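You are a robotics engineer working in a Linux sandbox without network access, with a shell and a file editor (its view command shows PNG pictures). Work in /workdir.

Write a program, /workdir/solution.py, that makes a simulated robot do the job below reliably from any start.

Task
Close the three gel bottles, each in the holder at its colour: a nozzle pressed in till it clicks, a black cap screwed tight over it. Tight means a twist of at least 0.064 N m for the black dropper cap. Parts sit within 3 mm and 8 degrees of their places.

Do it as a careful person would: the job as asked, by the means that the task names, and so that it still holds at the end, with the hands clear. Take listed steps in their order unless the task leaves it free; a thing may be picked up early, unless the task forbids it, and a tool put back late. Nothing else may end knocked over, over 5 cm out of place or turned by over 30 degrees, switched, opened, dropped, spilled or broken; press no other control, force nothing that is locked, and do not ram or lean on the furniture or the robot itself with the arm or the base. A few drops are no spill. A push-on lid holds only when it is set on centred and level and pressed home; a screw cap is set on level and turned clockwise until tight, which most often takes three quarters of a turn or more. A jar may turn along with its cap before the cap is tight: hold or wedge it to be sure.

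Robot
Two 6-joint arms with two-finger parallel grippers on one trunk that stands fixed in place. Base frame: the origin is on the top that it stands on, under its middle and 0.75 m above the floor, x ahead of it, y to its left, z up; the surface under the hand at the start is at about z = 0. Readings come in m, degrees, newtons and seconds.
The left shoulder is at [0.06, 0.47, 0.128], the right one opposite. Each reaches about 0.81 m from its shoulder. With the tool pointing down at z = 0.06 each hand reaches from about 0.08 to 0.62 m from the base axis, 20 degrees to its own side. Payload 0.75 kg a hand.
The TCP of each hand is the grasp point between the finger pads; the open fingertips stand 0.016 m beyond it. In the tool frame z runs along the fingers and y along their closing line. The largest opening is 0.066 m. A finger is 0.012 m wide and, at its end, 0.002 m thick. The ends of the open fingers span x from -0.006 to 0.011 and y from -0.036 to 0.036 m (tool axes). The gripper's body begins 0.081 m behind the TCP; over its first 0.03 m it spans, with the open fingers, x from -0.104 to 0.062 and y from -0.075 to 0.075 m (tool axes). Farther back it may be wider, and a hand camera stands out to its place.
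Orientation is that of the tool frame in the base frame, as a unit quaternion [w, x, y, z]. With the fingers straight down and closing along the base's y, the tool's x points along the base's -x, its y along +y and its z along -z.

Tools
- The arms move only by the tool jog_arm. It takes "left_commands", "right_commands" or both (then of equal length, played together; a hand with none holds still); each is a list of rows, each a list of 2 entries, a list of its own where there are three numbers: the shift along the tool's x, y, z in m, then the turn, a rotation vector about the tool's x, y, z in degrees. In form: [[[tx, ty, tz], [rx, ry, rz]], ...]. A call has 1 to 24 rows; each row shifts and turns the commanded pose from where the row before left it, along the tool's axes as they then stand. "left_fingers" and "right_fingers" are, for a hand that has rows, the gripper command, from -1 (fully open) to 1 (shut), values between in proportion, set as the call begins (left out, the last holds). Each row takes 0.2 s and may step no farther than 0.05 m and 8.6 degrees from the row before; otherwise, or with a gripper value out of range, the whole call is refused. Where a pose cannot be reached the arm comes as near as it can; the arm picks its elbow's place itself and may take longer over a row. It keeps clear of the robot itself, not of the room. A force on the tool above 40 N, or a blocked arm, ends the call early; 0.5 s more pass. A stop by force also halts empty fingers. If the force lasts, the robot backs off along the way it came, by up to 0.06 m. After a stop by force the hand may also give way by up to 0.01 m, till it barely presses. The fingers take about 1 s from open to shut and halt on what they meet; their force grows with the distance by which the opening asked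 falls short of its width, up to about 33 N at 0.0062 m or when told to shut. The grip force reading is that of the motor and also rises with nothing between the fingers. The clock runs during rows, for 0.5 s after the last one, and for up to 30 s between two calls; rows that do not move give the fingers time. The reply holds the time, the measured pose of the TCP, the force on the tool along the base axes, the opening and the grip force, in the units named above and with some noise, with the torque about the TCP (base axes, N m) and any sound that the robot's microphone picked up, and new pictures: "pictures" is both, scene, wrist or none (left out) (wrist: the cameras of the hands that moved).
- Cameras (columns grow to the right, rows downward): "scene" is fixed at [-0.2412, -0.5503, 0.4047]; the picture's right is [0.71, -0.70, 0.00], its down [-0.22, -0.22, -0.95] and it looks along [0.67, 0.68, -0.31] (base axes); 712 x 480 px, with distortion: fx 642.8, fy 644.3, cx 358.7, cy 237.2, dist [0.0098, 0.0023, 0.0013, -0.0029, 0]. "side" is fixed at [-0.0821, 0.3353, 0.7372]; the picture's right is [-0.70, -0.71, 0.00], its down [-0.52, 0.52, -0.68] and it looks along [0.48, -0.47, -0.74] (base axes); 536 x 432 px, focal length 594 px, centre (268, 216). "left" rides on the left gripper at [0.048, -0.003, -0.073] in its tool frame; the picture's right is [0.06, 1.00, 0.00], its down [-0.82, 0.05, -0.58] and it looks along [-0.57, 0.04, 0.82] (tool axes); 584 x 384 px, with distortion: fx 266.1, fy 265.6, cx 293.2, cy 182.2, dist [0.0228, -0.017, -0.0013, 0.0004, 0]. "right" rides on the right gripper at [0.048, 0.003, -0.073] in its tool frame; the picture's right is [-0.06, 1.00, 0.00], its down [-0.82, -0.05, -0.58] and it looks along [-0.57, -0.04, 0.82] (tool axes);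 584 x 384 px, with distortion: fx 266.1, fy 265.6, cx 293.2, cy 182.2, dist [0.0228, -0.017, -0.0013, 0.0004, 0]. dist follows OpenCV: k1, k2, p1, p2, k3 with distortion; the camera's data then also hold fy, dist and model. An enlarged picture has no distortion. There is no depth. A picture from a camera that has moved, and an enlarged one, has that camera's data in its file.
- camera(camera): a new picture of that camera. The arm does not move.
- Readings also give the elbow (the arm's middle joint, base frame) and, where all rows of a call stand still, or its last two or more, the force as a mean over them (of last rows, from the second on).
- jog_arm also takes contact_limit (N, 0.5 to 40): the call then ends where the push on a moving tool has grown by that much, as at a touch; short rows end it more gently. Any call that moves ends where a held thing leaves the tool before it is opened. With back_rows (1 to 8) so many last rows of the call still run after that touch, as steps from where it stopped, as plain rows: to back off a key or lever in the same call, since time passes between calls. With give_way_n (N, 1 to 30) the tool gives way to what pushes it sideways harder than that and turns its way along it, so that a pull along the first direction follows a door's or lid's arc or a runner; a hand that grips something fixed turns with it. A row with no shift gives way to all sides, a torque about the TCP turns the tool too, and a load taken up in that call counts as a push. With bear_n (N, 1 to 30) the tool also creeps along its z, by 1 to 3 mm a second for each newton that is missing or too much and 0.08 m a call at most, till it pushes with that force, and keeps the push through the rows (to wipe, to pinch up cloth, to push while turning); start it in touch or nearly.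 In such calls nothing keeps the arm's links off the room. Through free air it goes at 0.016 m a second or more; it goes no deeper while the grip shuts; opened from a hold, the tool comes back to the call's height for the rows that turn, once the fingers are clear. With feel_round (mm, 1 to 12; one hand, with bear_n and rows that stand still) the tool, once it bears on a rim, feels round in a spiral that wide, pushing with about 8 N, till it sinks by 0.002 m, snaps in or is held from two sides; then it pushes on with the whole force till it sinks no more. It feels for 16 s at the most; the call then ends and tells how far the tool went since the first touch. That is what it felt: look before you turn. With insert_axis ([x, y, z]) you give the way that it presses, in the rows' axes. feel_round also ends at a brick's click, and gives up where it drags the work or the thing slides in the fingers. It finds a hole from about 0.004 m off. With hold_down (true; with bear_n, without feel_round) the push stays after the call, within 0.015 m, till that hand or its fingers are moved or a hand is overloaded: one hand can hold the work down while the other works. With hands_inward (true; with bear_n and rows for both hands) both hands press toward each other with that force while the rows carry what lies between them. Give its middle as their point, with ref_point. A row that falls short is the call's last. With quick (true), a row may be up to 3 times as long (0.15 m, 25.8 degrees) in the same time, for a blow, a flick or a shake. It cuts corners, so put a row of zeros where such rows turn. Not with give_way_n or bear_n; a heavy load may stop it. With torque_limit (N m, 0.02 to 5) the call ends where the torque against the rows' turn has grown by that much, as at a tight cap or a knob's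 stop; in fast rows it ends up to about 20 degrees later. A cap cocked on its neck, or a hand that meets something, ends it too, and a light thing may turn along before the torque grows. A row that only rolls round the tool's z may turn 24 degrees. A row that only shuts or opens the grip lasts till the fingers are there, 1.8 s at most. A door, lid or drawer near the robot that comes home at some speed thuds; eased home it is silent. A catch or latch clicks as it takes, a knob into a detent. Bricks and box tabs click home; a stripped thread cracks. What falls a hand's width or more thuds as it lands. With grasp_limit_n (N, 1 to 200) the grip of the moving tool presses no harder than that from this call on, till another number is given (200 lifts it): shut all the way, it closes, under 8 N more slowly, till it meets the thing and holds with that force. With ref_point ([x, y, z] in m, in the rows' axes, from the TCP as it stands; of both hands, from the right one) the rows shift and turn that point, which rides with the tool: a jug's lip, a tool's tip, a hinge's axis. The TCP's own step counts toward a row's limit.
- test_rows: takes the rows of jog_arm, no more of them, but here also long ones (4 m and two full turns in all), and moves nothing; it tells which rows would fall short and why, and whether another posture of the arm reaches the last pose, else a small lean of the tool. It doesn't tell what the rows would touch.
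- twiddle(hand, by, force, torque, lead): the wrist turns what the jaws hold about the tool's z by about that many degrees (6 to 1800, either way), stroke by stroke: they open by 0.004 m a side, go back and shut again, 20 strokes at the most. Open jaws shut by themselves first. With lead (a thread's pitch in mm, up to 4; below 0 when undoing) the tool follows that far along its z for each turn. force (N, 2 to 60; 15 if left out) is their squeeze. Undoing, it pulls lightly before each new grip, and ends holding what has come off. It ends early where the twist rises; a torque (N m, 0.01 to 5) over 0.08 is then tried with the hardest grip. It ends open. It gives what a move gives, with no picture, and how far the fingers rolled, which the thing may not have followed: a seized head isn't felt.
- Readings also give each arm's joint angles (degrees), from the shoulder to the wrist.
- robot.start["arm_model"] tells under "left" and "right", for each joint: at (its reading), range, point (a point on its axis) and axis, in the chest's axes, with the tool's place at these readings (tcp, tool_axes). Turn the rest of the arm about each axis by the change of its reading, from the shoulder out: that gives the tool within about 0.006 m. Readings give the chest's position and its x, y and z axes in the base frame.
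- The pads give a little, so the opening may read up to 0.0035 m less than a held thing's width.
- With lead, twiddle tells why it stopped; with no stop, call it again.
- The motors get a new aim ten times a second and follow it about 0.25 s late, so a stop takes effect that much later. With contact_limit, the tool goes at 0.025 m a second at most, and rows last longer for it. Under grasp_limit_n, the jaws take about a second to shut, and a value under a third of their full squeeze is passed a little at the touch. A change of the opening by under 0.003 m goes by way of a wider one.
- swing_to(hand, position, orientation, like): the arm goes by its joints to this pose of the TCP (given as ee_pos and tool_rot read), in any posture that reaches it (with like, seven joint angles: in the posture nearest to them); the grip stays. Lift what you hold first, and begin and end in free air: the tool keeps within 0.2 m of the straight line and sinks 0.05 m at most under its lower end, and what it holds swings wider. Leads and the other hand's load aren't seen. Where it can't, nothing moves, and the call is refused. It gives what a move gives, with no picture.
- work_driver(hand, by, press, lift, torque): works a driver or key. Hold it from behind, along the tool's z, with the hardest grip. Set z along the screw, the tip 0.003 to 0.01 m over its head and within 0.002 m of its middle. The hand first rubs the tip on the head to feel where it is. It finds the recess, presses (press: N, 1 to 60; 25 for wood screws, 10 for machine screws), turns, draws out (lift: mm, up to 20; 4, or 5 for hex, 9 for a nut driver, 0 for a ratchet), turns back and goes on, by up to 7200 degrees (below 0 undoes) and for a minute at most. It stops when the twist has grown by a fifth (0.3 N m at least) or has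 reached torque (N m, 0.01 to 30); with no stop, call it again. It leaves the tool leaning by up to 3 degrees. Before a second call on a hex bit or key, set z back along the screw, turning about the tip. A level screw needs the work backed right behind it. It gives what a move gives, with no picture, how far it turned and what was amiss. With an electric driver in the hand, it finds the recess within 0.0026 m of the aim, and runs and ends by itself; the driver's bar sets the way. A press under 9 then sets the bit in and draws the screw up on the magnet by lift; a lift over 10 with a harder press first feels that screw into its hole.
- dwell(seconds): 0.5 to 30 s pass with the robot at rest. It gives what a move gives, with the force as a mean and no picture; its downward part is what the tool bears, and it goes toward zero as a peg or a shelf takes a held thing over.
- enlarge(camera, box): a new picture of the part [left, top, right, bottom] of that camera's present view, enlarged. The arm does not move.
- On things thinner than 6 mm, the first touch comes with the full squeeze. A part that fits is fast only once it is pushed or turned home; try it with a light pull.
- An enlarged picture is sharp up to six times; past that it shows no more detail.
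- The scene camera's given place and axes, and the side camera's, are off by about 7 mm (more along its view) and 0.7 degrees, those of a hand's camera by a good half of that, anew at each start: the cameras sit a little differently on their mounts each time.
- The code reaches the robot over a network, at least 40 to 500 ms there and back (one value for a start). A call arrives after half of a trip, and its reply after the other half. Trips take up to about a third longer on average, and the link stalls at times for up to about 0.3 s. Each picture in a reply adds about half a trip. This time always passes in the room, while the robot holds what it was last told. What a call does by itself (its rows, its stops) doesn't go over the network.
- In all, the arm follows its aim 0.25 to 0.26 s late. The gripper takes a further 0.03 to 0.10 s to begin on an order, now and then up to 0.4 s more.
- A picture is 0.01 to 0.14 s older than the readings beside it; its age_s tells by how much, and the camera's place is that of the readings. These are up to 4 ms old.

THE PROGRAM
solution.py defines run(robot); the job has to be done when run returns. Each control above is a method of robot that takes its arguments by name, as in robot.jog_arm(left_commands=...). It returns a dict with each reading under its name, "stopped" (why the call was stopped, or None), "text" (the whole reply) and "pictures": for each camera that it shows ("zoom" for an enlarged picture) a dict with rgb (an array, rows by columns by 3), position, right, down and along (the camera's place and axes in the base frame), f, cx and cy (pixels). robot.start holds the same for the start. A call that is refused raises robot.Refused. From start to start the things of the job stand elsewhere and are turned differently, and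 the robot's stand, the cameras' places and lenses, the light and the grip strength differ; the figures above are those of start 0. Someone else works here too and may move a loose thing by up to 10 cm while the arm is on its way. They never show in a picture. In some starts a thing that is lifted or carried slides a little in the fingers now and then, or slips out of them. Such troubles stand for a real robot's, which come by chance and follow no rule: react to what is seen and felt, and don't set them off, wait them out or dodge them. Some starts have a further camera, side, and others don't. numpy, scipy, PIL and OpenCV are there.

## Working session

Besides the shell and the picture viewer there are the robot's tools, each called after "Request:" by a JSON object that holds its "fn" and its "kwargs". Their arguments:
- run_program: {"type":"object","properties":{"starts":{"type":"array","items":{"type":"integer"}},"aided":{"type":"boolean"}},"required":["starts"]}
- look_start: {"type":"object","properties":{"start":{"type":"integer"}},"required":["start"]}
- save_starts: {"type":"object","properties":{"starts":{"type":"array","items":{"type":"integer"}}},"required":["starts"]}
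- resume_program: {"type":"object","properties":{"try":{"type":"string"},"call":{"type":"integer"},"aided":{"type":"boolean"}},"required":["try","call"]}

Start 0 reads:
clock: 0.0
left_ee_pos: [0.3472, 0.0591, 0.2242]
left_tool_rot: [-0.005, 0.004, 1.0, 0.007]
left_force: [0.2, 0.6, -0.9]
left_wrist_torque: [-0.02, -0.02, 0.02]
left_opening: 0.066
left_grasp_force: 0.1
left_joint angles: [55.0, 33.5, 0.0, 41.3, 0.0, 106.2, 54.6]
left_elbow: [0.1862, 0.2981, 0.3478]
right_ee_pos: [0.2957, -0.1927, 0.2746]
right_tool_rot: [-0.004, -0.002, 1.0, -0.005]
right_force: [-0.3, 0.4, 0.0]
right_wrist_torque: [0.0, 0.04, 0.0]
right_opening: 0.0661
right_grasp_force: 0.1
right_joint angles: [49.6, 2.2, 0.0, 78.5, 0.0, 100.2, 49.4]
right_elbow: [0.1071, -0.4152, 0.4289]
chest position: [-0.0, -0.0, 0.1281]
chest axes: [[1.0, 0.0, 0.0], [0.0, 1.0, 0.0], [0.0, 0.0, 1.0]]
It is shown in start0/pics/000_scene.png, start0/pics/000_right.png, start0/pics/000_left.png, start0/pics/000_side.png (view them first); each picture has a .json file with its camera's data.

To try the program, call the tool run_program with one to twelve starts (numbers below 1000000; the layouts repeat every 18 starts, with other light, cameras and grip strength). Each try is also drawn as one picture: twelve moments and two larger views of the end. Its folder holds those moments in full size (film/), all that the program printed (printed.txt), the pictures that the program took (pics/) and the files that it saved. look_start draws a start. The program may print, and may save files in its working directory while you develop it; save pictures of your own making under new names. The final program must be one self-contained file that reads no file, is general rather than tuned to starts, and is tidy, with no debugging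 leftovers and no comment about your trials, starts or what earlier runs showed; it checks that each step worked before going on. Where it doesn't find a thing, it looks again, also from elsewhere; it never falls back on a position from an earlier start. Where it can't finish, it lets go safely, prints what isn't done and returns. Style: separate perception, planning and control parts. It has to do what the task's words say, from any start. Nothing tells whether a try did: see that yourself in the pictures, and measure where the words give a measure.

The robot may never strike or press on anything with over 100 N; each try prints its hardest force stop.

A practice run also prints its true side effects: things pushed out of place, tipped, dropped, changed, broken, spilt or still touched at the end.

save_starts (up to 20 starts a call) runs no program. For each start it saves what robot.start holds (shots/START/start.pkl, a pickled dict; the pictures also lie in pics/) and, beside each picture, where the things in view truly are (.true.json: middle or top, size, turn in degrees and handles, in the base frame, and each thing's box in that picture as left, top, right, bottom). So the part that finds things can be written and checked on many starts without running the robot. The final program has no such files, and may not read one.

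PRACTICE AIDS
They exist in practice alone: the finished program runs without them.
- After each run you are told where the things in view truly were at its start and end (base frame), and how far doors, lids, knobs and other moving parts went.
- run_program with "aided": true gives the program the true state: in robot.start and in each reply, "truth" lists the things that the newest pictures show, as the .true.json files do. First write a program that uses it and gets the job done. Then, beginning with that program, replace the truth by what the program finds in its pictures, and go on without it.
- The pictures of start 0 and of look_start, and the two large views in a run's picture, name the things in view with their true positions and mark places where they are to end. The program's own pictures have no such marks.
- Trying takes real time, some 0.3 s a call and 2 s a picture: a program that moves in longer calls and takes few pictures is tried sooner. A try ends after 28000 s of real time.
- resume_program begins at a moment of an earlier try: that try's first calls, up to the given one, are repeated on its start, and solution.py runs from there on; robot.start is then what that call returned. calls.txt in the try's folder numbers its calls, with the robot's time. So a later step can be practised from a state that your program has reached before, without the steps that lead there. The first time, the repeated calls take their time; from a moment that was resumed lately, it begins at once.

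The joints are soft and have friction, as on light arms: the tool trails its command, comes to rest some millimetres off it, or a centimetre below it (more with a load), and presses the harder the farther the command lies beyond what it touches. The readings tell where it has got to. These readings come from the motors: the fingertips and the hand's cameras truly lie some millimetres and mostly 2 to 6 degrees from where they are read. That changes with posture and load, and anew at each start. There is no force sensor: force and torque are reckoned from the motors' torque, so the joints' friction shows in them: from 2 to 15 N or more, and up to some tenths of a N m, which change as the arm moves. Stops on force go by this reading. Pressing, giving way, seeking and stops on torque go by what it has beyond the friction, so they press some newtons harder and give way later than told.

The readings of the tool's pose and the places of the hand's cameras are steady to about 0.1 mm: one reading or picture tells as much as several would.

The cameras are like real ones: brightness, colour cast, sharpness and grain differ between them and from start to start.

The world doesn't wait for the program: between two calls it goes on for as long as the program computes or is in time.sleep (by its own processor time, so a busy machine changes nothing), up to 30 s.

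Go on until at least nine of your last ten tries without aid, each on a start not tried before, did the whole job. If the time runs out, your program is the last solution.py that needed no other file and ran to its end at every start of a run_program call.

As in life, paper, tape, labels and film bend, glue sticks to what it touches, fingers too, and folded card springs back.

```bash
cd /workdir; ls -laR . | head -50; cat start0/pics/*.json; nproc; free -g; python3 --version
```

```text
.:
total 16
drwxr-xr-x  4 agent agent 4096 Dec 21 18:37 .
drwxr-xr-x 22 root  root  4096 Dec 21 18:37 ..
drwxr-xr-x  2 agent agent 4096 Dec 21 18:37 pics
drwxr-xr-x  3 agent agent 4096 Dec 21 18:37 start0

./pics:
total 8
drwxr-xr-x 2 agent agent 4096 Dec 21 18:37 .
drwxr-xr-x 4 agent agent 4096 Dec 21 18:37 ..

./start0:
total 12
drwxr-xr-x 3 agent agent 4096 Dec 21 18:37 .
drwxr-xr-x 4 agent agent 4096 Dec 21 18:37 ..
drwxr-xr-x 2 agent agent 4096 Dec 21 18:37 pics

./start0/pics:
total 1368
drwxr-xr-x 2 agent agent   4096 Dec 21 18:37 .
drwxr-xr-x 3 agent agent   4096 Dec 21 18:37 ..
-rw-r--r-- 1 agent agent    272 Jan  1  1970 000_left.json
-rw-r--r-- 1 agent agent 280620 Jan  1  1970 000_left.png
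-rw-r--r-- 1 agent agent    278 Jan  1  1970 000_right.json
-rw-r--r-- 1 agent agent 297635 Jan  1  1970 000_right.png
-rw-r--r-- 1 agent agent    276 Jan  1  1970 000_scene.json
-rw-r--r-- 1 agent agent 459898 Jan  1  1970 000_scene.png
-rw-r--r-- 1 agent agent    200 Jan  1  1970 000_side.json
-rw-r--r-- 1 agent agent 329499 Jan  1  1970 000_side.png
{"position": [0.3, 0.0557, 0.2983], "right": [-0.0525, 0.9985, 0.0159], "down": [0.8229, 0.0343, 0.567], "along": [0.5656, 0.0428, -0.8235], "f": 266.1, "cx": 293.2, "cy": 182.2, "fy": 265.6, "dist": [0.0228, -0.017, -0.0013, 0.0004, 0], "model": "radial", "age_s": 0.045}{"position": [0.2495, -0.189, 0.3478], "right": [0.0569, 0.9983, -0.0112], "down": [0.8223, -0.0404, 0.5677], "along": [0.5663, -0.0415, -0.8232], "f": 266.1, "cx": 293.2, "cy": 182.2, "fy": 265.6, "dist": [0.0228, -0.017, -0.0013, 0.0004, 0], "model": "radial", "age_s": 0.047}{"position": [-0.2412, -0.5503, 0.4047], "right": [0.7135, -0.7006, 0.0], "down": [-0.2189, -0.2229, -0.95], "along": [0.6655, 0.6778, -0.3124], "f": 642.8, "cx": 358.7, "cy": 237.2, "fy": 644.3, "dist": [0.0098, 0.0023, 0.0013, -0.0029, 0], "model": "radial", "age_s": 0.058}{"position": [-0.0821, 0.3353, 0.7372], "right": [-0.7013, -0.7128, 0.0], "down": [-0.5247, 0.5162, -0.6769], "along": [0.4825, -0.4747, -0.7361], "f": 593.5, "cx": 268.0, "cy": 216.0, "age_s": 0.101}2
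               total        used        free      shared  buff/cache   available
Mem:               3           0           3           0           0           3
Swap:              0           0           0
Python 3.13.15
```

View /workdir/start0/pics/000_scene.png

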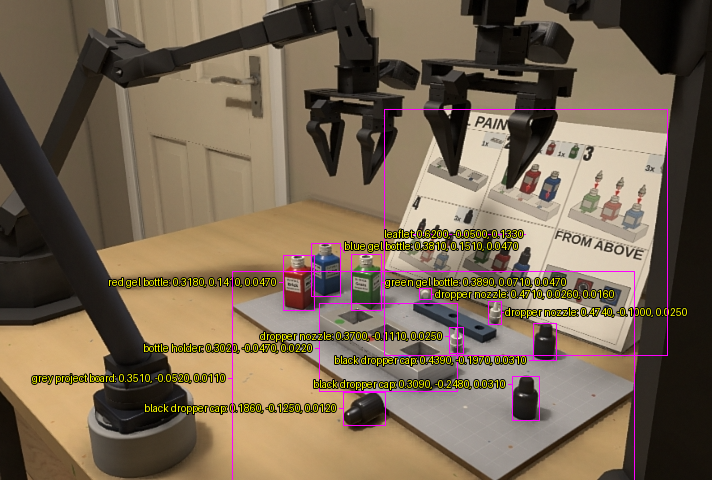

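View /workdir/start0/pics/000_right.png

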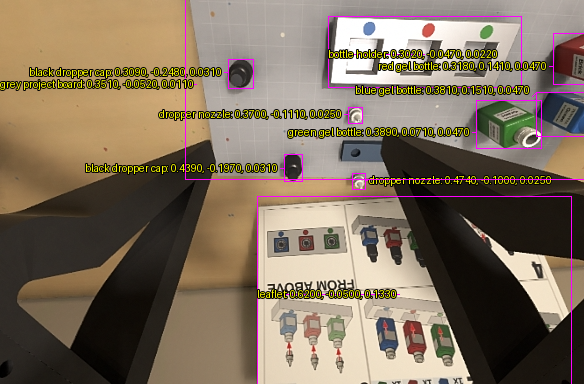

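View /workdir/start0/pics/000_left.png

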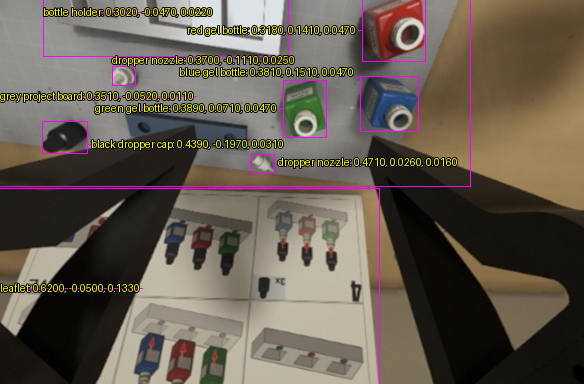

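View /workdir/start0/pics/000_side.png

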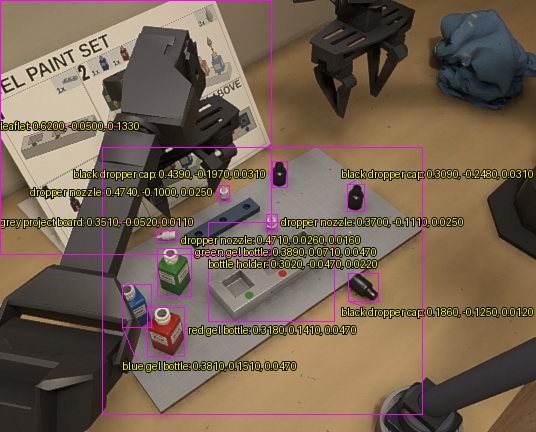

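Request:
{"fn": "save_starts", "kwargs": {"starts": [0,1,2,3,4,5,6,7,8,9,10,11,12,13,14,15,16,17]}}

```text
shots/0: start.pkl, pics/000_scene.true.json, pics/000_right.true.json, pics/000_left.true.json, pics/000_side.true.json
shots/1: start.pkl, pics/000_scene.true.json, pics/000_right.true.json, pics/000_left.true.json, pics/000_side.true.json
shots/2: start.pkl, pics/000_scene.true.json, pics/000_right.true.json, pics/000_left.true.json, pics/000_side.true.json
shots/3: start.pkl, pics/000_scene.true.json, pics/000_right.true.json, pics/000_left.true.json, pics/000_side.true.json
shots/4: start.pkl, pics/000_scene.true.json, pics/000_right.true.json, pics/000_left.true.json, pics/000_side.true.json
shots/5: start.pkl, pics/000_scene.true.json, pics/000_right.true.json, pics/000_left.true.json, pics/000_side.true.json
shots/6: start.pkl, pics/000_scene.true.json, pics/000_right.true.json, pics/000_left.true.json, pics/000_side.true.json
shots/7: start.pkl, pics/000_scene.true.json, pics/000_right.true.json, pics/000_left.true.json, pics/000_side.true.json
shots/8: start.pkl, pics/000_scene.true.json, pics/000_right.true.json, pics/000_left.true.json, pics/000_side.true.json
shots/9: start.pkl, pics/000_scene.true.json, pics/000_right.true.json, pics/000_left.true.json, pics/000_side.true.json
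shots/10: start.pkl, pics/000_scene.true.json, pics/000_right.true.json, pics/000_left.true.json, pics/000_side.true.json
shots/11: start.pkl, pics/000_scene.true.json, pics/000_right.true.json, pics/000_left.true.json, pics/000_side.true.json
shots/12: start.pkl, pics/000_scene.true.json, pics/000_right.true.json, pics/000_left.true.json, pics/000_side.true.json
shots/13: start.pkl, pics/000_scene.true.json, pics/000_right.true.json, pics/000_left.true.json, pics/000_side.true.json
shots/14: start.pkl, pics/000_scene.true.json, pics/000_right.true.json, pics/000_left.true.json, pics/000_side.true.json
shots/15: start.pkl, pics/000_scene.true.json, pics/000_right.true.json, pics/000_left.true.json, pics/000_side.true.json
shots/16: start.pkl, pics/000_scene.true.json, pics/000_right.true.json, pics/000_left.true.json, pics/000_side.true.json
shots/17: start.pkl, pics/000_scene.true.json, pics/000_right.true.json, pics/000_left.true.json, pics/000_side.true.json
```

```bash
cd /workdir; ls -R . | head -60; pip list 2>/dev/null
```

```text
.:
pics
shots
start0

./pics:

./shots:
0
1
10
11
12
13
14
15
16
17
2
3
4
5
6
7
8
9

./shots/0:
pics
start.pkl

./shots/0/pics:
000_left.json
000_left.png
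000_left.true.json
000_right.json
000_right.png
000_right.true.json
000_scene.json
000_scene.png
000_scene.true.json
000_side.json
000_side.png
000_side.true.json

./shots/1:
pics
start.pkl

./shots/1/pics:
000_left.json
000_left.png
000_left.true.json
000_right.json
000_right.png
000_right.true.json
000_scene.json
000_scene.png
000_scene.true.json
000_side.json
```

```bash
cd /workdir; cat shots/0/pics/000_scene.true.json; echo; python3 -c "
import pickle
s=pickle.load(open('shots/0/start.pkl','rb'))
for k,v in s.items():
    if k=='pictures':
        for c,p in v.items():
            print(c,{a:(b.shape if a=='rgb' else b) for a,b in p.items()})
    else: print(k,':',repr(v))
"; python3 -c "
import cv2, scipy, numpy, PIL; print(cv2.__version__, scipy.__version__, numpy.__version__, PIL.__version__)"; python3 -c "import torch" ; python3 -c "import sklearn"; python3 -c "import matplotlib"; python3 -c "import mujoco"; which gcc g++ cc
```

```text
{"time_s": 0.0, "things": [{"name": "bottle holder", "centre": [0.302, -0.047, 0.022], "size": [0.192, 0.064, 0.026], "yaw": -96.0, "tilt": 0, "foot_top_z": [0.009, 0.035], "box": [319, 303, 457, 391]}, {"name": "green gel bottle", "centre": [0.389, 0.071, 0.047], "size": [0.034, 0.034, 0.076], "yaw": 20.0, "tilt": 0, "foot_top_z": [0.009, 0.085], "box": [351, 254, 381, 310]}, {"name": "red gel bottle", "centre": [0.318, 0.141, 0.047], "size": [0.034, 0.034, 0.076], "yaw": -158.0, "tilt": 0, "foot_top_z": [0.009, 0.085], "box": [283, 255, 314, 310]}, {"name": "blue gel bottle", "centre": [0.381, 0.151, 0.047], "size": [0.034, 0.034, 0.076], "yaw": -96.0, "tilt": 0, "foot_top_z": [0.009, 0.085], "box": [311, 243, 340, 296]}, {"name": "dropper nozzle", "centre": [0.471, 0.026, 0.016], "size": [0.018, 0.018, 0.032], "yaw": 146.0,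 "tilt": 102, "foot_top_z": [0.001, 0.032], "box": [419, 288, 431, 299]}, {"name": "dropper nozzle", "centre": [0.474, -0.1, 0.025], "size": [0.018, 0.018, 0.032], "yaw": 145.0, "tilt": 0, "foot_top_z": [0.009, 0.041], "box": [488, 301, 501, 324]}, {"name": "dropper nozzle", "centre": [0.37, -0.111, 0.025], "size": [0.018, 0.018, 0.032], "yaw": -101.0, "tilt": 0, "foot_top_z": [0.009, 0.041], "box": [449, 327, 463, 353]}, {"name": "black dropper cap", "centre": [0.186, -0.125, 0.012], "size": [0.026, 0.025, 0.043], "yaw": 88.0, "tilt": 90, "foot_top_z": [-0.005, 0.03], "box": [343, 392, 385, 425]}, {"name": "black dropper cap", "centre": [0.309, -0.248, 0.031], "size": [0.026, 0.025, 0.043], "yaw": 177.0, "tilt": 0, "foot_top_z": [0.009, 0.052], "box": [512, 376, 539, 420]}, {"name": "black dropper cap", "centre": [0.439, -0.197, 0.031], "size": [0.026, 0.025, 0.043], "yaw": -1.0, "tilt": 0, "foot_top_z": [0.009, 0.052], "box": [533, 323, 556, 360]}, {"name": "grey project board", "centre": [0.351, -0.052, 0.011], "size": [0.5, 0.26, 0.021], "yaw": -96.0, "tilt": 0, "foot_top_z": [0.0, 0.021], "box": [232, 271, 634, 482]}, {"name": "leaflet", "centre": [0.62, -0.05, 0.133], "size": [0.42, 0.193, 0.265], "yaw": -90.0, "tilt": 0, "foot_top_z": [0.0, 0.265], "box": [384, 109, 667, 355]}]}
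stopped : None
text : 'clock: 0.0\nleft_ee_pos: [0.3472, 0.0591, 0.2242]\nleft_tool_rot: [-0.005, 0.004, 1.0, 0.007]\nleft_force: [0.2, 0.6, -0.9]\nleft_wrist_torque: [-0.02, -0.02, 0.02]\nleft_opening: 0.066\nleft_grasp_force: 0.1\nleft_joint angles: [55.0, 33.5, 0.0, 41.3, 0.0, 106.2, 54.6]\nleft_elbow: [0.1862, 0.2981, 0.3478]\nright_ee_pos: [0.2957, -0.1927, 0.2746]\nright_tool_rot: [-0.004, -0.002, 1.0, -0.005]\nright_force: [-0.3, 0.4, 0.0]\nright_wrist_torque: [0.0, 0.04, 0.0]\nright_opening: 0.0661\nright_grasp_force: 0.1\nright_joint angles: [49.6, 2.2, 0.0, 78.5, 0.0, 100.2, 49.4]\nright_elbow: [0.1071, -0.4152, 0.4289]\nchest position: [-0.0, -0.0, 0.1281]\nchest axes: [[1.0, 0.0, 0.0], [0.0, 1.0, 0.0], [0.0, 0.0, 1.0]]'
clock : 0.0
left_ee_pos : [0.3472, 0.0591, 0.2242]
left_tool_rot : [-0.005, 0.004, 1.0, 0.007]
left_force : [0.2, 0.6, -0.9]
left_wrist_torque : [-0.02, -0.02, 0.02]
left_opening : 0.066
left_grasp_force : 0.1
left_joint angles : [55.0, 33.5, 0.0, 41.3, 0.0, 106.2, 54.6]
left_elbow : [0.1862, 0.2981, 0.3478]
right_ee_pos : [0.2957, -0.1927, 0.2746]
right_tool_rot : [-0.004, -0.002, 1.0, -0.005]
right_force : [-0.3, 0.4, 0.0]
right_wrist_torque : [0.0, 0.04, 0.0]
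right_opening : 0.0661
right_grasp_force : 0.1
right_joint angles : [49.6, 2.2, 0.0, 78.5, 0.0, 100.2, 49.4]
right_elbow : [0.1071, -0.4152, 0.4289]
chest position : [-0.0, -0.0, 0.1281]
chest axes : [[1.0, 0.0, 0.0], [0.0, 1.0, 0.0], [0.0, 0.0, 1.0]]
scene {'position': array([-0.2412, -0.5503,  0.4047]), 'right': array([ 0.7135, -0.7006,  0.    ]), 'down': array([-0.2189, -0.2229, -0.95  ]), 'along': array([ 0.6655,  0.6778, -0.3124]), 'f': 642.8, 'cx': 358.7, 'cy': 237.2, 'fy': 644.3, 'dist': array([ 0.0098,  0.0023,  0.0013, -0.0029,  0.    ]), 'model': 'radial', 'age_s': 0.058, 'rgb': (480, 712, 3)}
right {'position': array([ 0.2495, -0.189 ,  0.3478]), 'right': array([ 0.0569,  0.9983, -0.0112]), 'down': array([ 0.8223, -0.0404,  0.5677]), 'along': array([ 0.5663, -0.0415, -0.8232]), 'f': 266.1, 'cx': 293.2, 'cy': 182.2, 'fy': 265.6, 'dist': array([ 0.0228, -0.017 , -0.0013,  0.0004,  0.    ]), 'model': 'radial', 'age_s': 0.047, 'rgb': (384, 584, 3)}
left {'position': array([0.3   , 0.0557, 0.2983]), 'right': array([-0.0525,  0.9985,  0.0159]), 'down': array([0.8229, 0.0343, 0.567 ]), 'along': array([ 0.5656,  0.0428, -0.8235]), 'f': 266.1, 'cx': 293.2, 'cy': 182.2, 'fy': 265.6, 'dist': array([ 0.0228, -0.017 , -0.0013,  0.0004,  0.    ]), 'model': 'radial', 'age_s': 0.045, 'rgb': (384, 584, 3)}
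side {'position': array([-0.0821,  0.3353,  0.7372]), 'right': array([-0.7013, -0.7128,  0.    ]), 'down': array([-0.5247,  0.5162, -0.6769]), 'along': array([ 0.4825, -0.4747, -0.7361]), 'f': 593.5, 'cx': 268.0, 'cy': 216.0, 'age_s': 0.101, 'rgb': (432, 536, 3)}
arm_model : {'left': {'at': [55.04, 33.5, 0.0, 41.3, 0.01, 106.24, 54.62], 'range': [[-175.0, 175.0], [-104.0, 70.0], [0.0, 0.0], [2.0, 178.0], [-175.0, 175.0], [-105.0, 126.0], [-175.0, 175.0]], 'point': [[0.06, 0.47, -0.048], [0.06, 0.47, 0.0], [0.06, 0.47, 0.0], [0.1833, 0.2936, 0.2173], [0.2939, 0.1354, 0.2698], [0.3492, 0.0563, 0.296], [0.3481, 0.0579, 0.1913]], 'axis': [[0.0, 0.0, -1.0], [0.8196, 0.573, 0.0], [0.0, 0.0, 0.0], [0.8196, 0.573, 0.0], [-0.5529, 0.7909, -0.2622], [0.8196, 0.5729, -0.0001], [0.0105, -0.0148, 0.9998]], 'slides': [False, False, False, False, False, False, False], 'tcp': [0.3472, 0.0593, 0.0963], 'tool_axes': [[-0.9999, 0.0066, 0.0098], [0.0068, 0.9999, 0.0148], [-0.0097, 0.0148, -0.9998]]}, 'right': {'at': [49.6, 2.18, 0.0, 78.49, 0.0, 100.17, 49.37], 'range': [[-175.0, 175.0], [-104.0, 70.0], [0.0, 0.0], [2.0, 178.0], [-175.0, 175.0], [-105.0, 126.0], [-175.0, 175.0]], 'point': [[0.06, -0.47, -0.048], [0.06, -0.47, 0.0], [0.06, -0.47, 0.0], [0.106, -0.416, 0.2976], [0.2339, -0.2657, 0.33], [0.2978, -0.1905, 0.3462], [0.2968, -0.1917, 0.2415]], 'axis': [[0.0, 0.0, 1.0], [-0.7616, 0.6481, 0.0], [0.0, 0.0, 0.0], [-0.7616, 0.6481, 0.0], [0.6395, 0.7515, 0.1622], [-0.7616, 0.6481, 0.0], [-0.0095, -0.0112, -0.9999]], 'slides': [False, False, False, False, False, False, False], 'tcp': [0.296, -0.1928, 0.1465], 'tool_axes': [[-1.0, -0.0033, 0.0087], [-0.0034, 0.9999, -0.0111], [-0.0087, -0.0112, -0.9999]]}}
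4.12.0 1.16.1 2.3.5 12.3.0Traceback (most recent call last):
  File "<string>", line 1, in <module>
    import torch
ModuleNotFoundError: No module named 'torch'
Traceback (most recent call last):
  File "<string>", line 1, in <module>
    import sklearn
ModuleNotFoundError: No module named 'sklearn'
Traceback (most recent call last):
  File "<string>", line 1, in <module>
    import matplotlib
ModuleNotFoundError: No module named 'matplotlib'
which: no gcc in (/usr/local/sbin:/usr/local/bin:/usr/sbin:/usr/bin:/sbin:/bin)
which: no g++ in (/usr/local/sbin:/usr/local/bin:/usr/sbin:/usr/bin:/sbin:/bin)
which: no cc in (/usr/local/sbin:/usr/local/bin:/usr/sbin:/usr/bin:/sbin:/bin)
```

```bash
cd /workdir; mkdir -p dev; cat > dev/lay.py <<'E'
import json,glob,pickle,numpy as np,cv2
for s in range(18):
    th={}
    for f in sorted(glob.glob(f'shots/{s}/pics/*.true.json')):
        for t in json.load(open(f))['things']:
            th[(t['name'],tuple(t['centre']))]=t
    st=pickle.load(open(f'shots/{s}/start.pkl','rb'))
    print('==',s,list(st['pictures']),st['left_ee_pos'],st['right_ee_pos'],st['pictures']['scene']['position'], st['arm_model']['left']['point'][0], st['chest position'])
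    for k in sorted(th):
        t=th[k]; print('   ',t['name'],t['centre'],t['size'],t['yaw'],t['tilt'],t['foot_top_z'])
E
python3 dev/lay.py
```

```text
== 0 ['scene', 'right', 'left', 'side'] [0.3472, 0.0591, 0.2242] [0.2957, -0.1927, 0.2746] [-0.2412 -0.5503  0.4047] [0.06, 0.47, -0.048] [-0.0, -0.0, 0.1281]
    black dropper cap [0.186, -0.125, 0.012] [0.026, 0.025, 0.043] 88.0 90 [-0.005, 0.03]
    black dropper cap [0.309, -0.248, 0.031] [0.026, 0.025, 0.043] 177.0 0 [0.009, 0.052]
    black dropper cap [0.439, -0.197, 0.031] [0.026, 0.025, 0.043] -1.0 0 [0.009, 0.052]
    blue gel bottle [0.381, 0.151, 0.047] [0.034, 0.034, 0.076] -96.0 0 [0.009, 0.085]
    bottle holder [0.302, -0.047, 0.022] [0.192, 0.064, 0.026] -96.0 0 [0.009, 0.035]
    dropper nozzle [0.37, -0.111, 0.025] [0.018, 0.018, 0.032] -101.0 0 [0.009, 0.041]
    dropper nozzle [0.471, 0.026, 0.016] [0.018, 0.018, 0.032] 146.0 102 [0.001, 0.032]
    dropper nozzle [0.474, -0.1, 0.025] [0.018, 0.018, 0.032] 145.0 0 [0.009, 0.041]
    green gel bottle [0.389, 0.071, 0.047] [0.034, 0.034, 0.076] 20.0 0 [0.009, 0.085]
    grey project board [0.351, -0.052, 0.011] [0.5, 0.26, 0.021] -96.0 0 [0.0, 0.021]
    leaflet [0.62, -0.05, 0.133] [0.42, 0.193, 0.265] -90.0 0 [0.0, 0.265]
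    red gel bottle [0.318, 0.141, 0.047] [0.034, 0.034, 0.076] -158.0 0 [0.009, 0.085]
== 1 ['scene', 'right', 'left', 'side'] [0.3329, 0.1152, 0.2259] [0.3365, -0.1054, 0.2254] [-0.3245 -0.5156  0.411 ] [0.06, 0.47, -0.048] [-0.0, 0.0001, 0.128]
    black dropper cap [0.153, -0.045, 0.012] [0.026, 0.025, 0.043] 108.0 90 [0.0, 0.025]
    black dropper cap [0.282, -0.153, 0.031] [0.026, 0.025, 0.043] 39.0 0 [0.009, 0.052]
    black dropper cap [0.393, -0.116, 0.031] [0.026, 0.025, 0.043] -115.0 0 [0.009, 0.052]
    blue gel bottle [0.289, 0.339, 0.017] [0.034, 0.034, 0.076] 20.0 90 [0.0, 0.034]
    bottle holder [0.261, 0.025, 0.022] [0.192, 0.064, 0.026] -92.0 0 [0.009, 0.035]
    dropper nozzle [0.339, 0.04, 0.025] [0.018, 0.018, 0.032] -75.0 0 [0.009, 0.041]
    dropper nozzle [0.415, 0.079, 0.025] [0.018, 0.018, 0.032] 68.0 0 [0.009, 0.041]
    dropper nozzle [0.444, -0.041, 0.016] [0.018, 0.018, 0.032] 73.0 0 [0.0, 0.032]
    green gel bottle [0.345, 0.221, 0.047] [0.034, 0.034, 0.076] 177.0 0 [0.009, 0.085]
    grey project board [0.31, 0.024, 0.011] [0.5, 0.26, 0.021] -92.0 0 [0.0, 0.021]
    leaflet [0.581, -0.014, 0.133] [0.42, 0.193, 0.265] -90.0 0 [0.0, 0.265]
    red gel bottle [0.193, 0.114, 0.047] [0.034, 0.034, 0.076] 43.0 0 [0.009, 0.085]
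== 2 ['scene', 'right', 'left', 'side'] [0.3253, 0.1355, 0.2268] [0.3788, -0.2379, 0.2276] [-0.6319 -0.734   0.5377] [0.06, 0.47, -0.048] [-0.0001, -0.0, 0.128]
    black dropper cap [0.126, -0.102, 0.031] [0.026, 0.025, 0.043] 31.0 0 [0.009, 0.052]
    black dropper cap [0.254, -0.185, 0.031] [0.026, 0.025, 0.043] -169.0 0 [0.009, 0.052]
    black dropper cap [0.306, -0.163, 0.031] [0.026, 0.025, 0.043] -94.0 0 [0.009, 0.052]
    blue gel bottle [0.285, 0.284, 0.017] [0.034, 0.034, 0.076] -105.0 90 [0.0, 0.034]
    bottle holder [0.18, -0.009, 0.022] [0.192, 0.064, 0.026] -10.0 0 [0.009, 0.035]
    dropper nozzle [0.281, -0.086, 0.025] [0.018, 0.018, 0.032] -157.0 0 [0.009, 0.041]
    dropper nozzle [0.368, 0.06, 0.025] [0.018, 0.018, 0.032] -22.0 0 [0.009, 0.041]
    dropper nozzle [0.384, 0.018, 0.025] [0.018, 0.018, 0.032] 173.0 0 [0.009, 0.041]
    green gel bottle [0.321, 0.107, 0.047] [0.034, 0.034, 0.076] -170.0 0 [0.009, 0.085]
    grey project board [0.255, -0.019, 0.011] [0.5, 0.26, 0.021] -94.0 0 [0.0, 0.021]
    leaflet [0.532, 0.034, 0.133] [0.42, 0.193, 0.265] -90.0 0 [0.0, 0.265]
    red gel bottle [0.087, 0.13, 0.017] [0.034, 0.034, 0.076] -168.0 90 [0.0, 0.034]
== 3 ['scene', 'right', 'left', 'side'] [0.3448, 0.0688, 0.2259] [0.3723, -0.2486, 0.2276] [-0.3715  0.5898  0.4576] [0.06, 0.47, -0.048] [-0.0, 0.0, 0.128]
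    black dropper cap [0.148, -0.172, 0.031] [0.026, 0.025, 0.043] 145.0 0 [0.009, 0.052]
    black dropper cap [0.234, -0.303, 0.012] [0.026, 0.025, 0.043] 179.0 90 [-0.005, 0.03]
    black dropper cap [0.325, -0.142, 0.031] [0.026, 0.025, 0.043] 44.0 0 [0.009, 0.052]
    blue gel bottle [0.236, 0.321, 0.038] [0.034, 0.034, 0.076] 167.0 0 [0.0, 0.076]
    bottle holder [0.188, -0.002, 0.022] [0.192, 0.064, 0.026] 35.0 0 [0.009, 0.035]
    dropper nozzle [0.339, -0.07, 0.028] [0.018, 0.018, 0.032] -86.0 0 [0.012, 0.044]
    dropper nozzle [0.377, -0.005, 0.016] [0.018, 0.018, 0.032] -85.0 102 [0.003, 0.03]
    dropper nozzle [0.377, 0.043, 0.025] [0.018, 0.018, 0.032] 81.0 0 [0.009, 0.041]
    green gel bottle [0.307, 0.141, 0.047] [0.034, 0.034, 0.076] 86.0 0 [0.009, 0.085]
    grey project board [0.256, -0.028, 0.011] [0.5, 0.26, 0.021] -86.0 0 [0.0, 0.021]
    leaflet [0.52, 0.018, 0.133] [0.42, 0.193, 0.265] -90.0 0 [0.0, 0.265]
    red gel bottle [0.133, 0.152, 0.047] [0.034, 0.034, 0.076] 91.0 0 [0.009, 0.085]
== 4 ['scene', 'right', 'left', 'side'] [0.3487, 0.2301, 0.2262] [0.3422, -0.0858, 0.2259] [-0.1974 -0.6034  0.3461] [0.06, 0.47, -0.048] [-0.0, -0.0002, 0.1279]
    black dropper cap [0.206, -0.065, 0.031] [0.026, 0.025, 0.043] 117.0 0 [0.009, 0.052]
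    black dropper cap [0.29, -0.125, 0.031] [0.026, 0.025, 0.043] 163.0 0 [0.009, 0.052]
    black dropper cap [0.347, -0.047, 0.031] [0.026, 0.025, 0.043] -113.0 0 [0.009, 0.052]
    blue gel bottle [0.31, 0.28, 0.047] [0.034, 0.034, 0.076] -127.0 0 [0.009, 0.085]
    bottle holder [0.265, 0.096, 0.022] [0.192, 0.064, 0.026] -90.0 0 [0.009, 0.035]
    dropper nozzle [0.347, 0.114, 0.025] [0.018, 0.018, 0.032] -154.0 0 [0.009, 0.041]
    dropper nozzle [0.394, 0.145, 0.028] [0.018, 0.018, 0.032] -90.0 0 [0.012, 0.044]
    dropper nozzle [0.475, 0.024, 0.01] [0.018, 0.018, 0.032] -102.0 77 [-0.006, 0.025]
    green gel bottle [0.391, 0.193, 0.047] [0.034, 0.034, 0.076] 22.0 0 [0.009, 0.085]
    grey project board [0.314, 0.096, 0.011] [0.5, 0.26, 0.021] -90.0 0 [0.0, 0.021]
    leaflet [0.583, 0.092, 0.133] [0.42, 0.193, 0.265] -90.0 0 [0.0, 0.265]
    red gel bottle [0.144, 0.143, 0.038] [0.034, 0.034, 0.076] 110.0 0 [0.0, 0.076]
== 5 ['scene', 'right', 'left', 'side'] [0.3278, 0.1308, 0.2635] [0.3344, -0.1111, 0.2254] [-0.3327 -0.5655  0.4305] [0.06, 0.47, -0.048] [0.0003, 0.0001, 0.1279]
    black dropper cap [0.039, -0.069, 0.012] [0.026, 0.025, 0.043] -101.0 90 [-0.004, 0.029]
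    black dropper cap [0.201, -0.205, 0.031] [0.026, 0.025, 0.043] 100.0 0 [0.009, 0.052]
    black dropper cap [0.276, -0.116, 0.031] [0.026, 0.025, 0.043] -64.0 0 [0.009, 0.052]
    blue gel bottle [0.182, 0.256, 0.047] [0.034, 0.034, 0.076] -91.0 0 [0.009, 0.085]
    bottle holder [0.152, 0.017, 0.022] [0.192, 0.064, 0.026] -91.0 0 [0.009, 0.035]
    dropper nozzle [0.243, 0.048, 0.025] [0.018, 0.018, 0.032] -136.0 0 [0.009, 0.041]
    dropper nozzle [0.257, -0.006, 0.025] [0.018, 0.018, 0.032] 122.0 0 [0.009, 0.041]
    dropper nozzle [0.317, -0.035, 0.025] [0.018, 0.018, 0.032] -20.0 0 [0.009, 0.041]
    green gel bottle [0.327, 0.183, 0.047] [0.034, 0.034, 0.076] -141.0 0 [0.009, 0.085]
    grey project board [0.201, 0.016, 0.011] [0.5, 0.26, 0.021] -91.0 0 [0.0, 0.021]
    leaflet [0.477, 0.007, 0.133] [0.42, 0.193, 0.265] -91.0 0 [0.0, 0.265]
    red gel bottle [0.108, 0.203, 0.047] [0.034, 0.034, 0.076] -85.0 0 [0.009, 0.085]
== 6 ['scene', 'right', 'left', 'side'] [0.3393, 0.0938, 0.2256] [0.365, -0.2018, 0.2257] [-0.3882 -0.5543  0.3154] [0.06, 0.47, -0.048] [0.0, 0.0, 0.128]
    black dropper cap [0.189, -0.124, 0.031] [0.026, 0.025, 0.043] -121.0 0 [0.009, 0.052]
    black dropper cap [0.312, -0.229, 0.031] [0.026, 0.025, 0.043] -89.0 0 [0.009, 0.052]
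    black dropper cap [0.361, -0.143, 0.031] [0.026, 0.025, 0.043] -99.0 0 [0.009, 0.052]
    blue gel bottle [0.307, 0.161, 0.047] [0.034, 0.034, 0.076] -11.0 0 [0.009, 0.085]
    bottle holder [0.259, -0.025, 0.022] [0.192, 0.064, 0.026] -89.0 0 [0.009, 0.035]
    dropper nozzle [0.342, -0.077, 0.025] [0.018, 0.018, 0.032] -123.0 0 [0.009, 0.041]
    dropper nozzle [0.359, 0.073, 0.025] [0.018, 0.018, 0.032] -88.0 0 [0.009, 0.041]
    dropper nozzle [0.418, -0.029, 0.025] [0.018, 0.018, 0.032] 151.0 0 [0.009, 0.041]
    green gel bottle [0.394, 0.14, 0.047] [0.034, 0.034, 0.076] -98.0 0 [0.009, 0.085]
    grey project board [0.308, -0.024, 0.011] [0.5, 0.26, 0.021] -89.0 0 [0.0, 0.021]
    leaflet [0.564, -0.044, 0.133] [0.42, 0.193, 0.265] -92.0 0 [0.0, 0.265]
    red gel bottle [0.117, 0.072, 0.017] [0.034, 0.034, 0.076] -156.0 90 [0.0, 0.034]
== 7 ['scene', 'right', 'left', 'side'] [0.3251, 0.3196, 0.3234] [0.3926, -0.6164, 0.2186] [-0.1981  1.1393  0.6907] [0.06, 0.47, -0.048] [0.0001, 0.0, 0.128]
    black dropper cap [0.276, -0.019, 0.031] [0.026, 0.025, 0.043] -179.0 0 [0.009, 0.052]
    black dropper cap [0.331, -0.08, 0.031] [0.026, 0.025, 0.043] -96.0 0 [0.009, 0.052]
    black dropper cap [0.436, -0.048, 0.031] [0.026, 0.025, 0.043] -47.0 0 [0.009, 0.052]
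    blue gel bottle [0.482, 0.424, 0.017] [0.034, 0.034, 0.076] -167.0 90 [0.0, 0.034]Traceback (most recent call last):
  File "/workdir/dev/lay.py", line 10, in <module>
    t=th[k]; print('   ',t['name'],t['centre'],t['size'],t['yaw'],t['tilt'],t['foot_top_z'])
                                               ~^^^^^^^^
KeyError: 'size'
```

```bash
cd /workdir; python3 -c "
import cv2,numpy as np
for n,rng in enumerate([range(0,6),range(6,12),range(12,18)]):
    ims=[cv2.resize(cv2.imread(f'shots/{s}/pics/000_scene.png'),(712,480)) for s in rng]
    cv2.imwrite(f'dev/scene{n}.png',np.vstack([np.hstack(ims[:2]),np.hstack(ims[2:4]),np.hstack(ims[4:])]))
"
```

```text
(no output)
```

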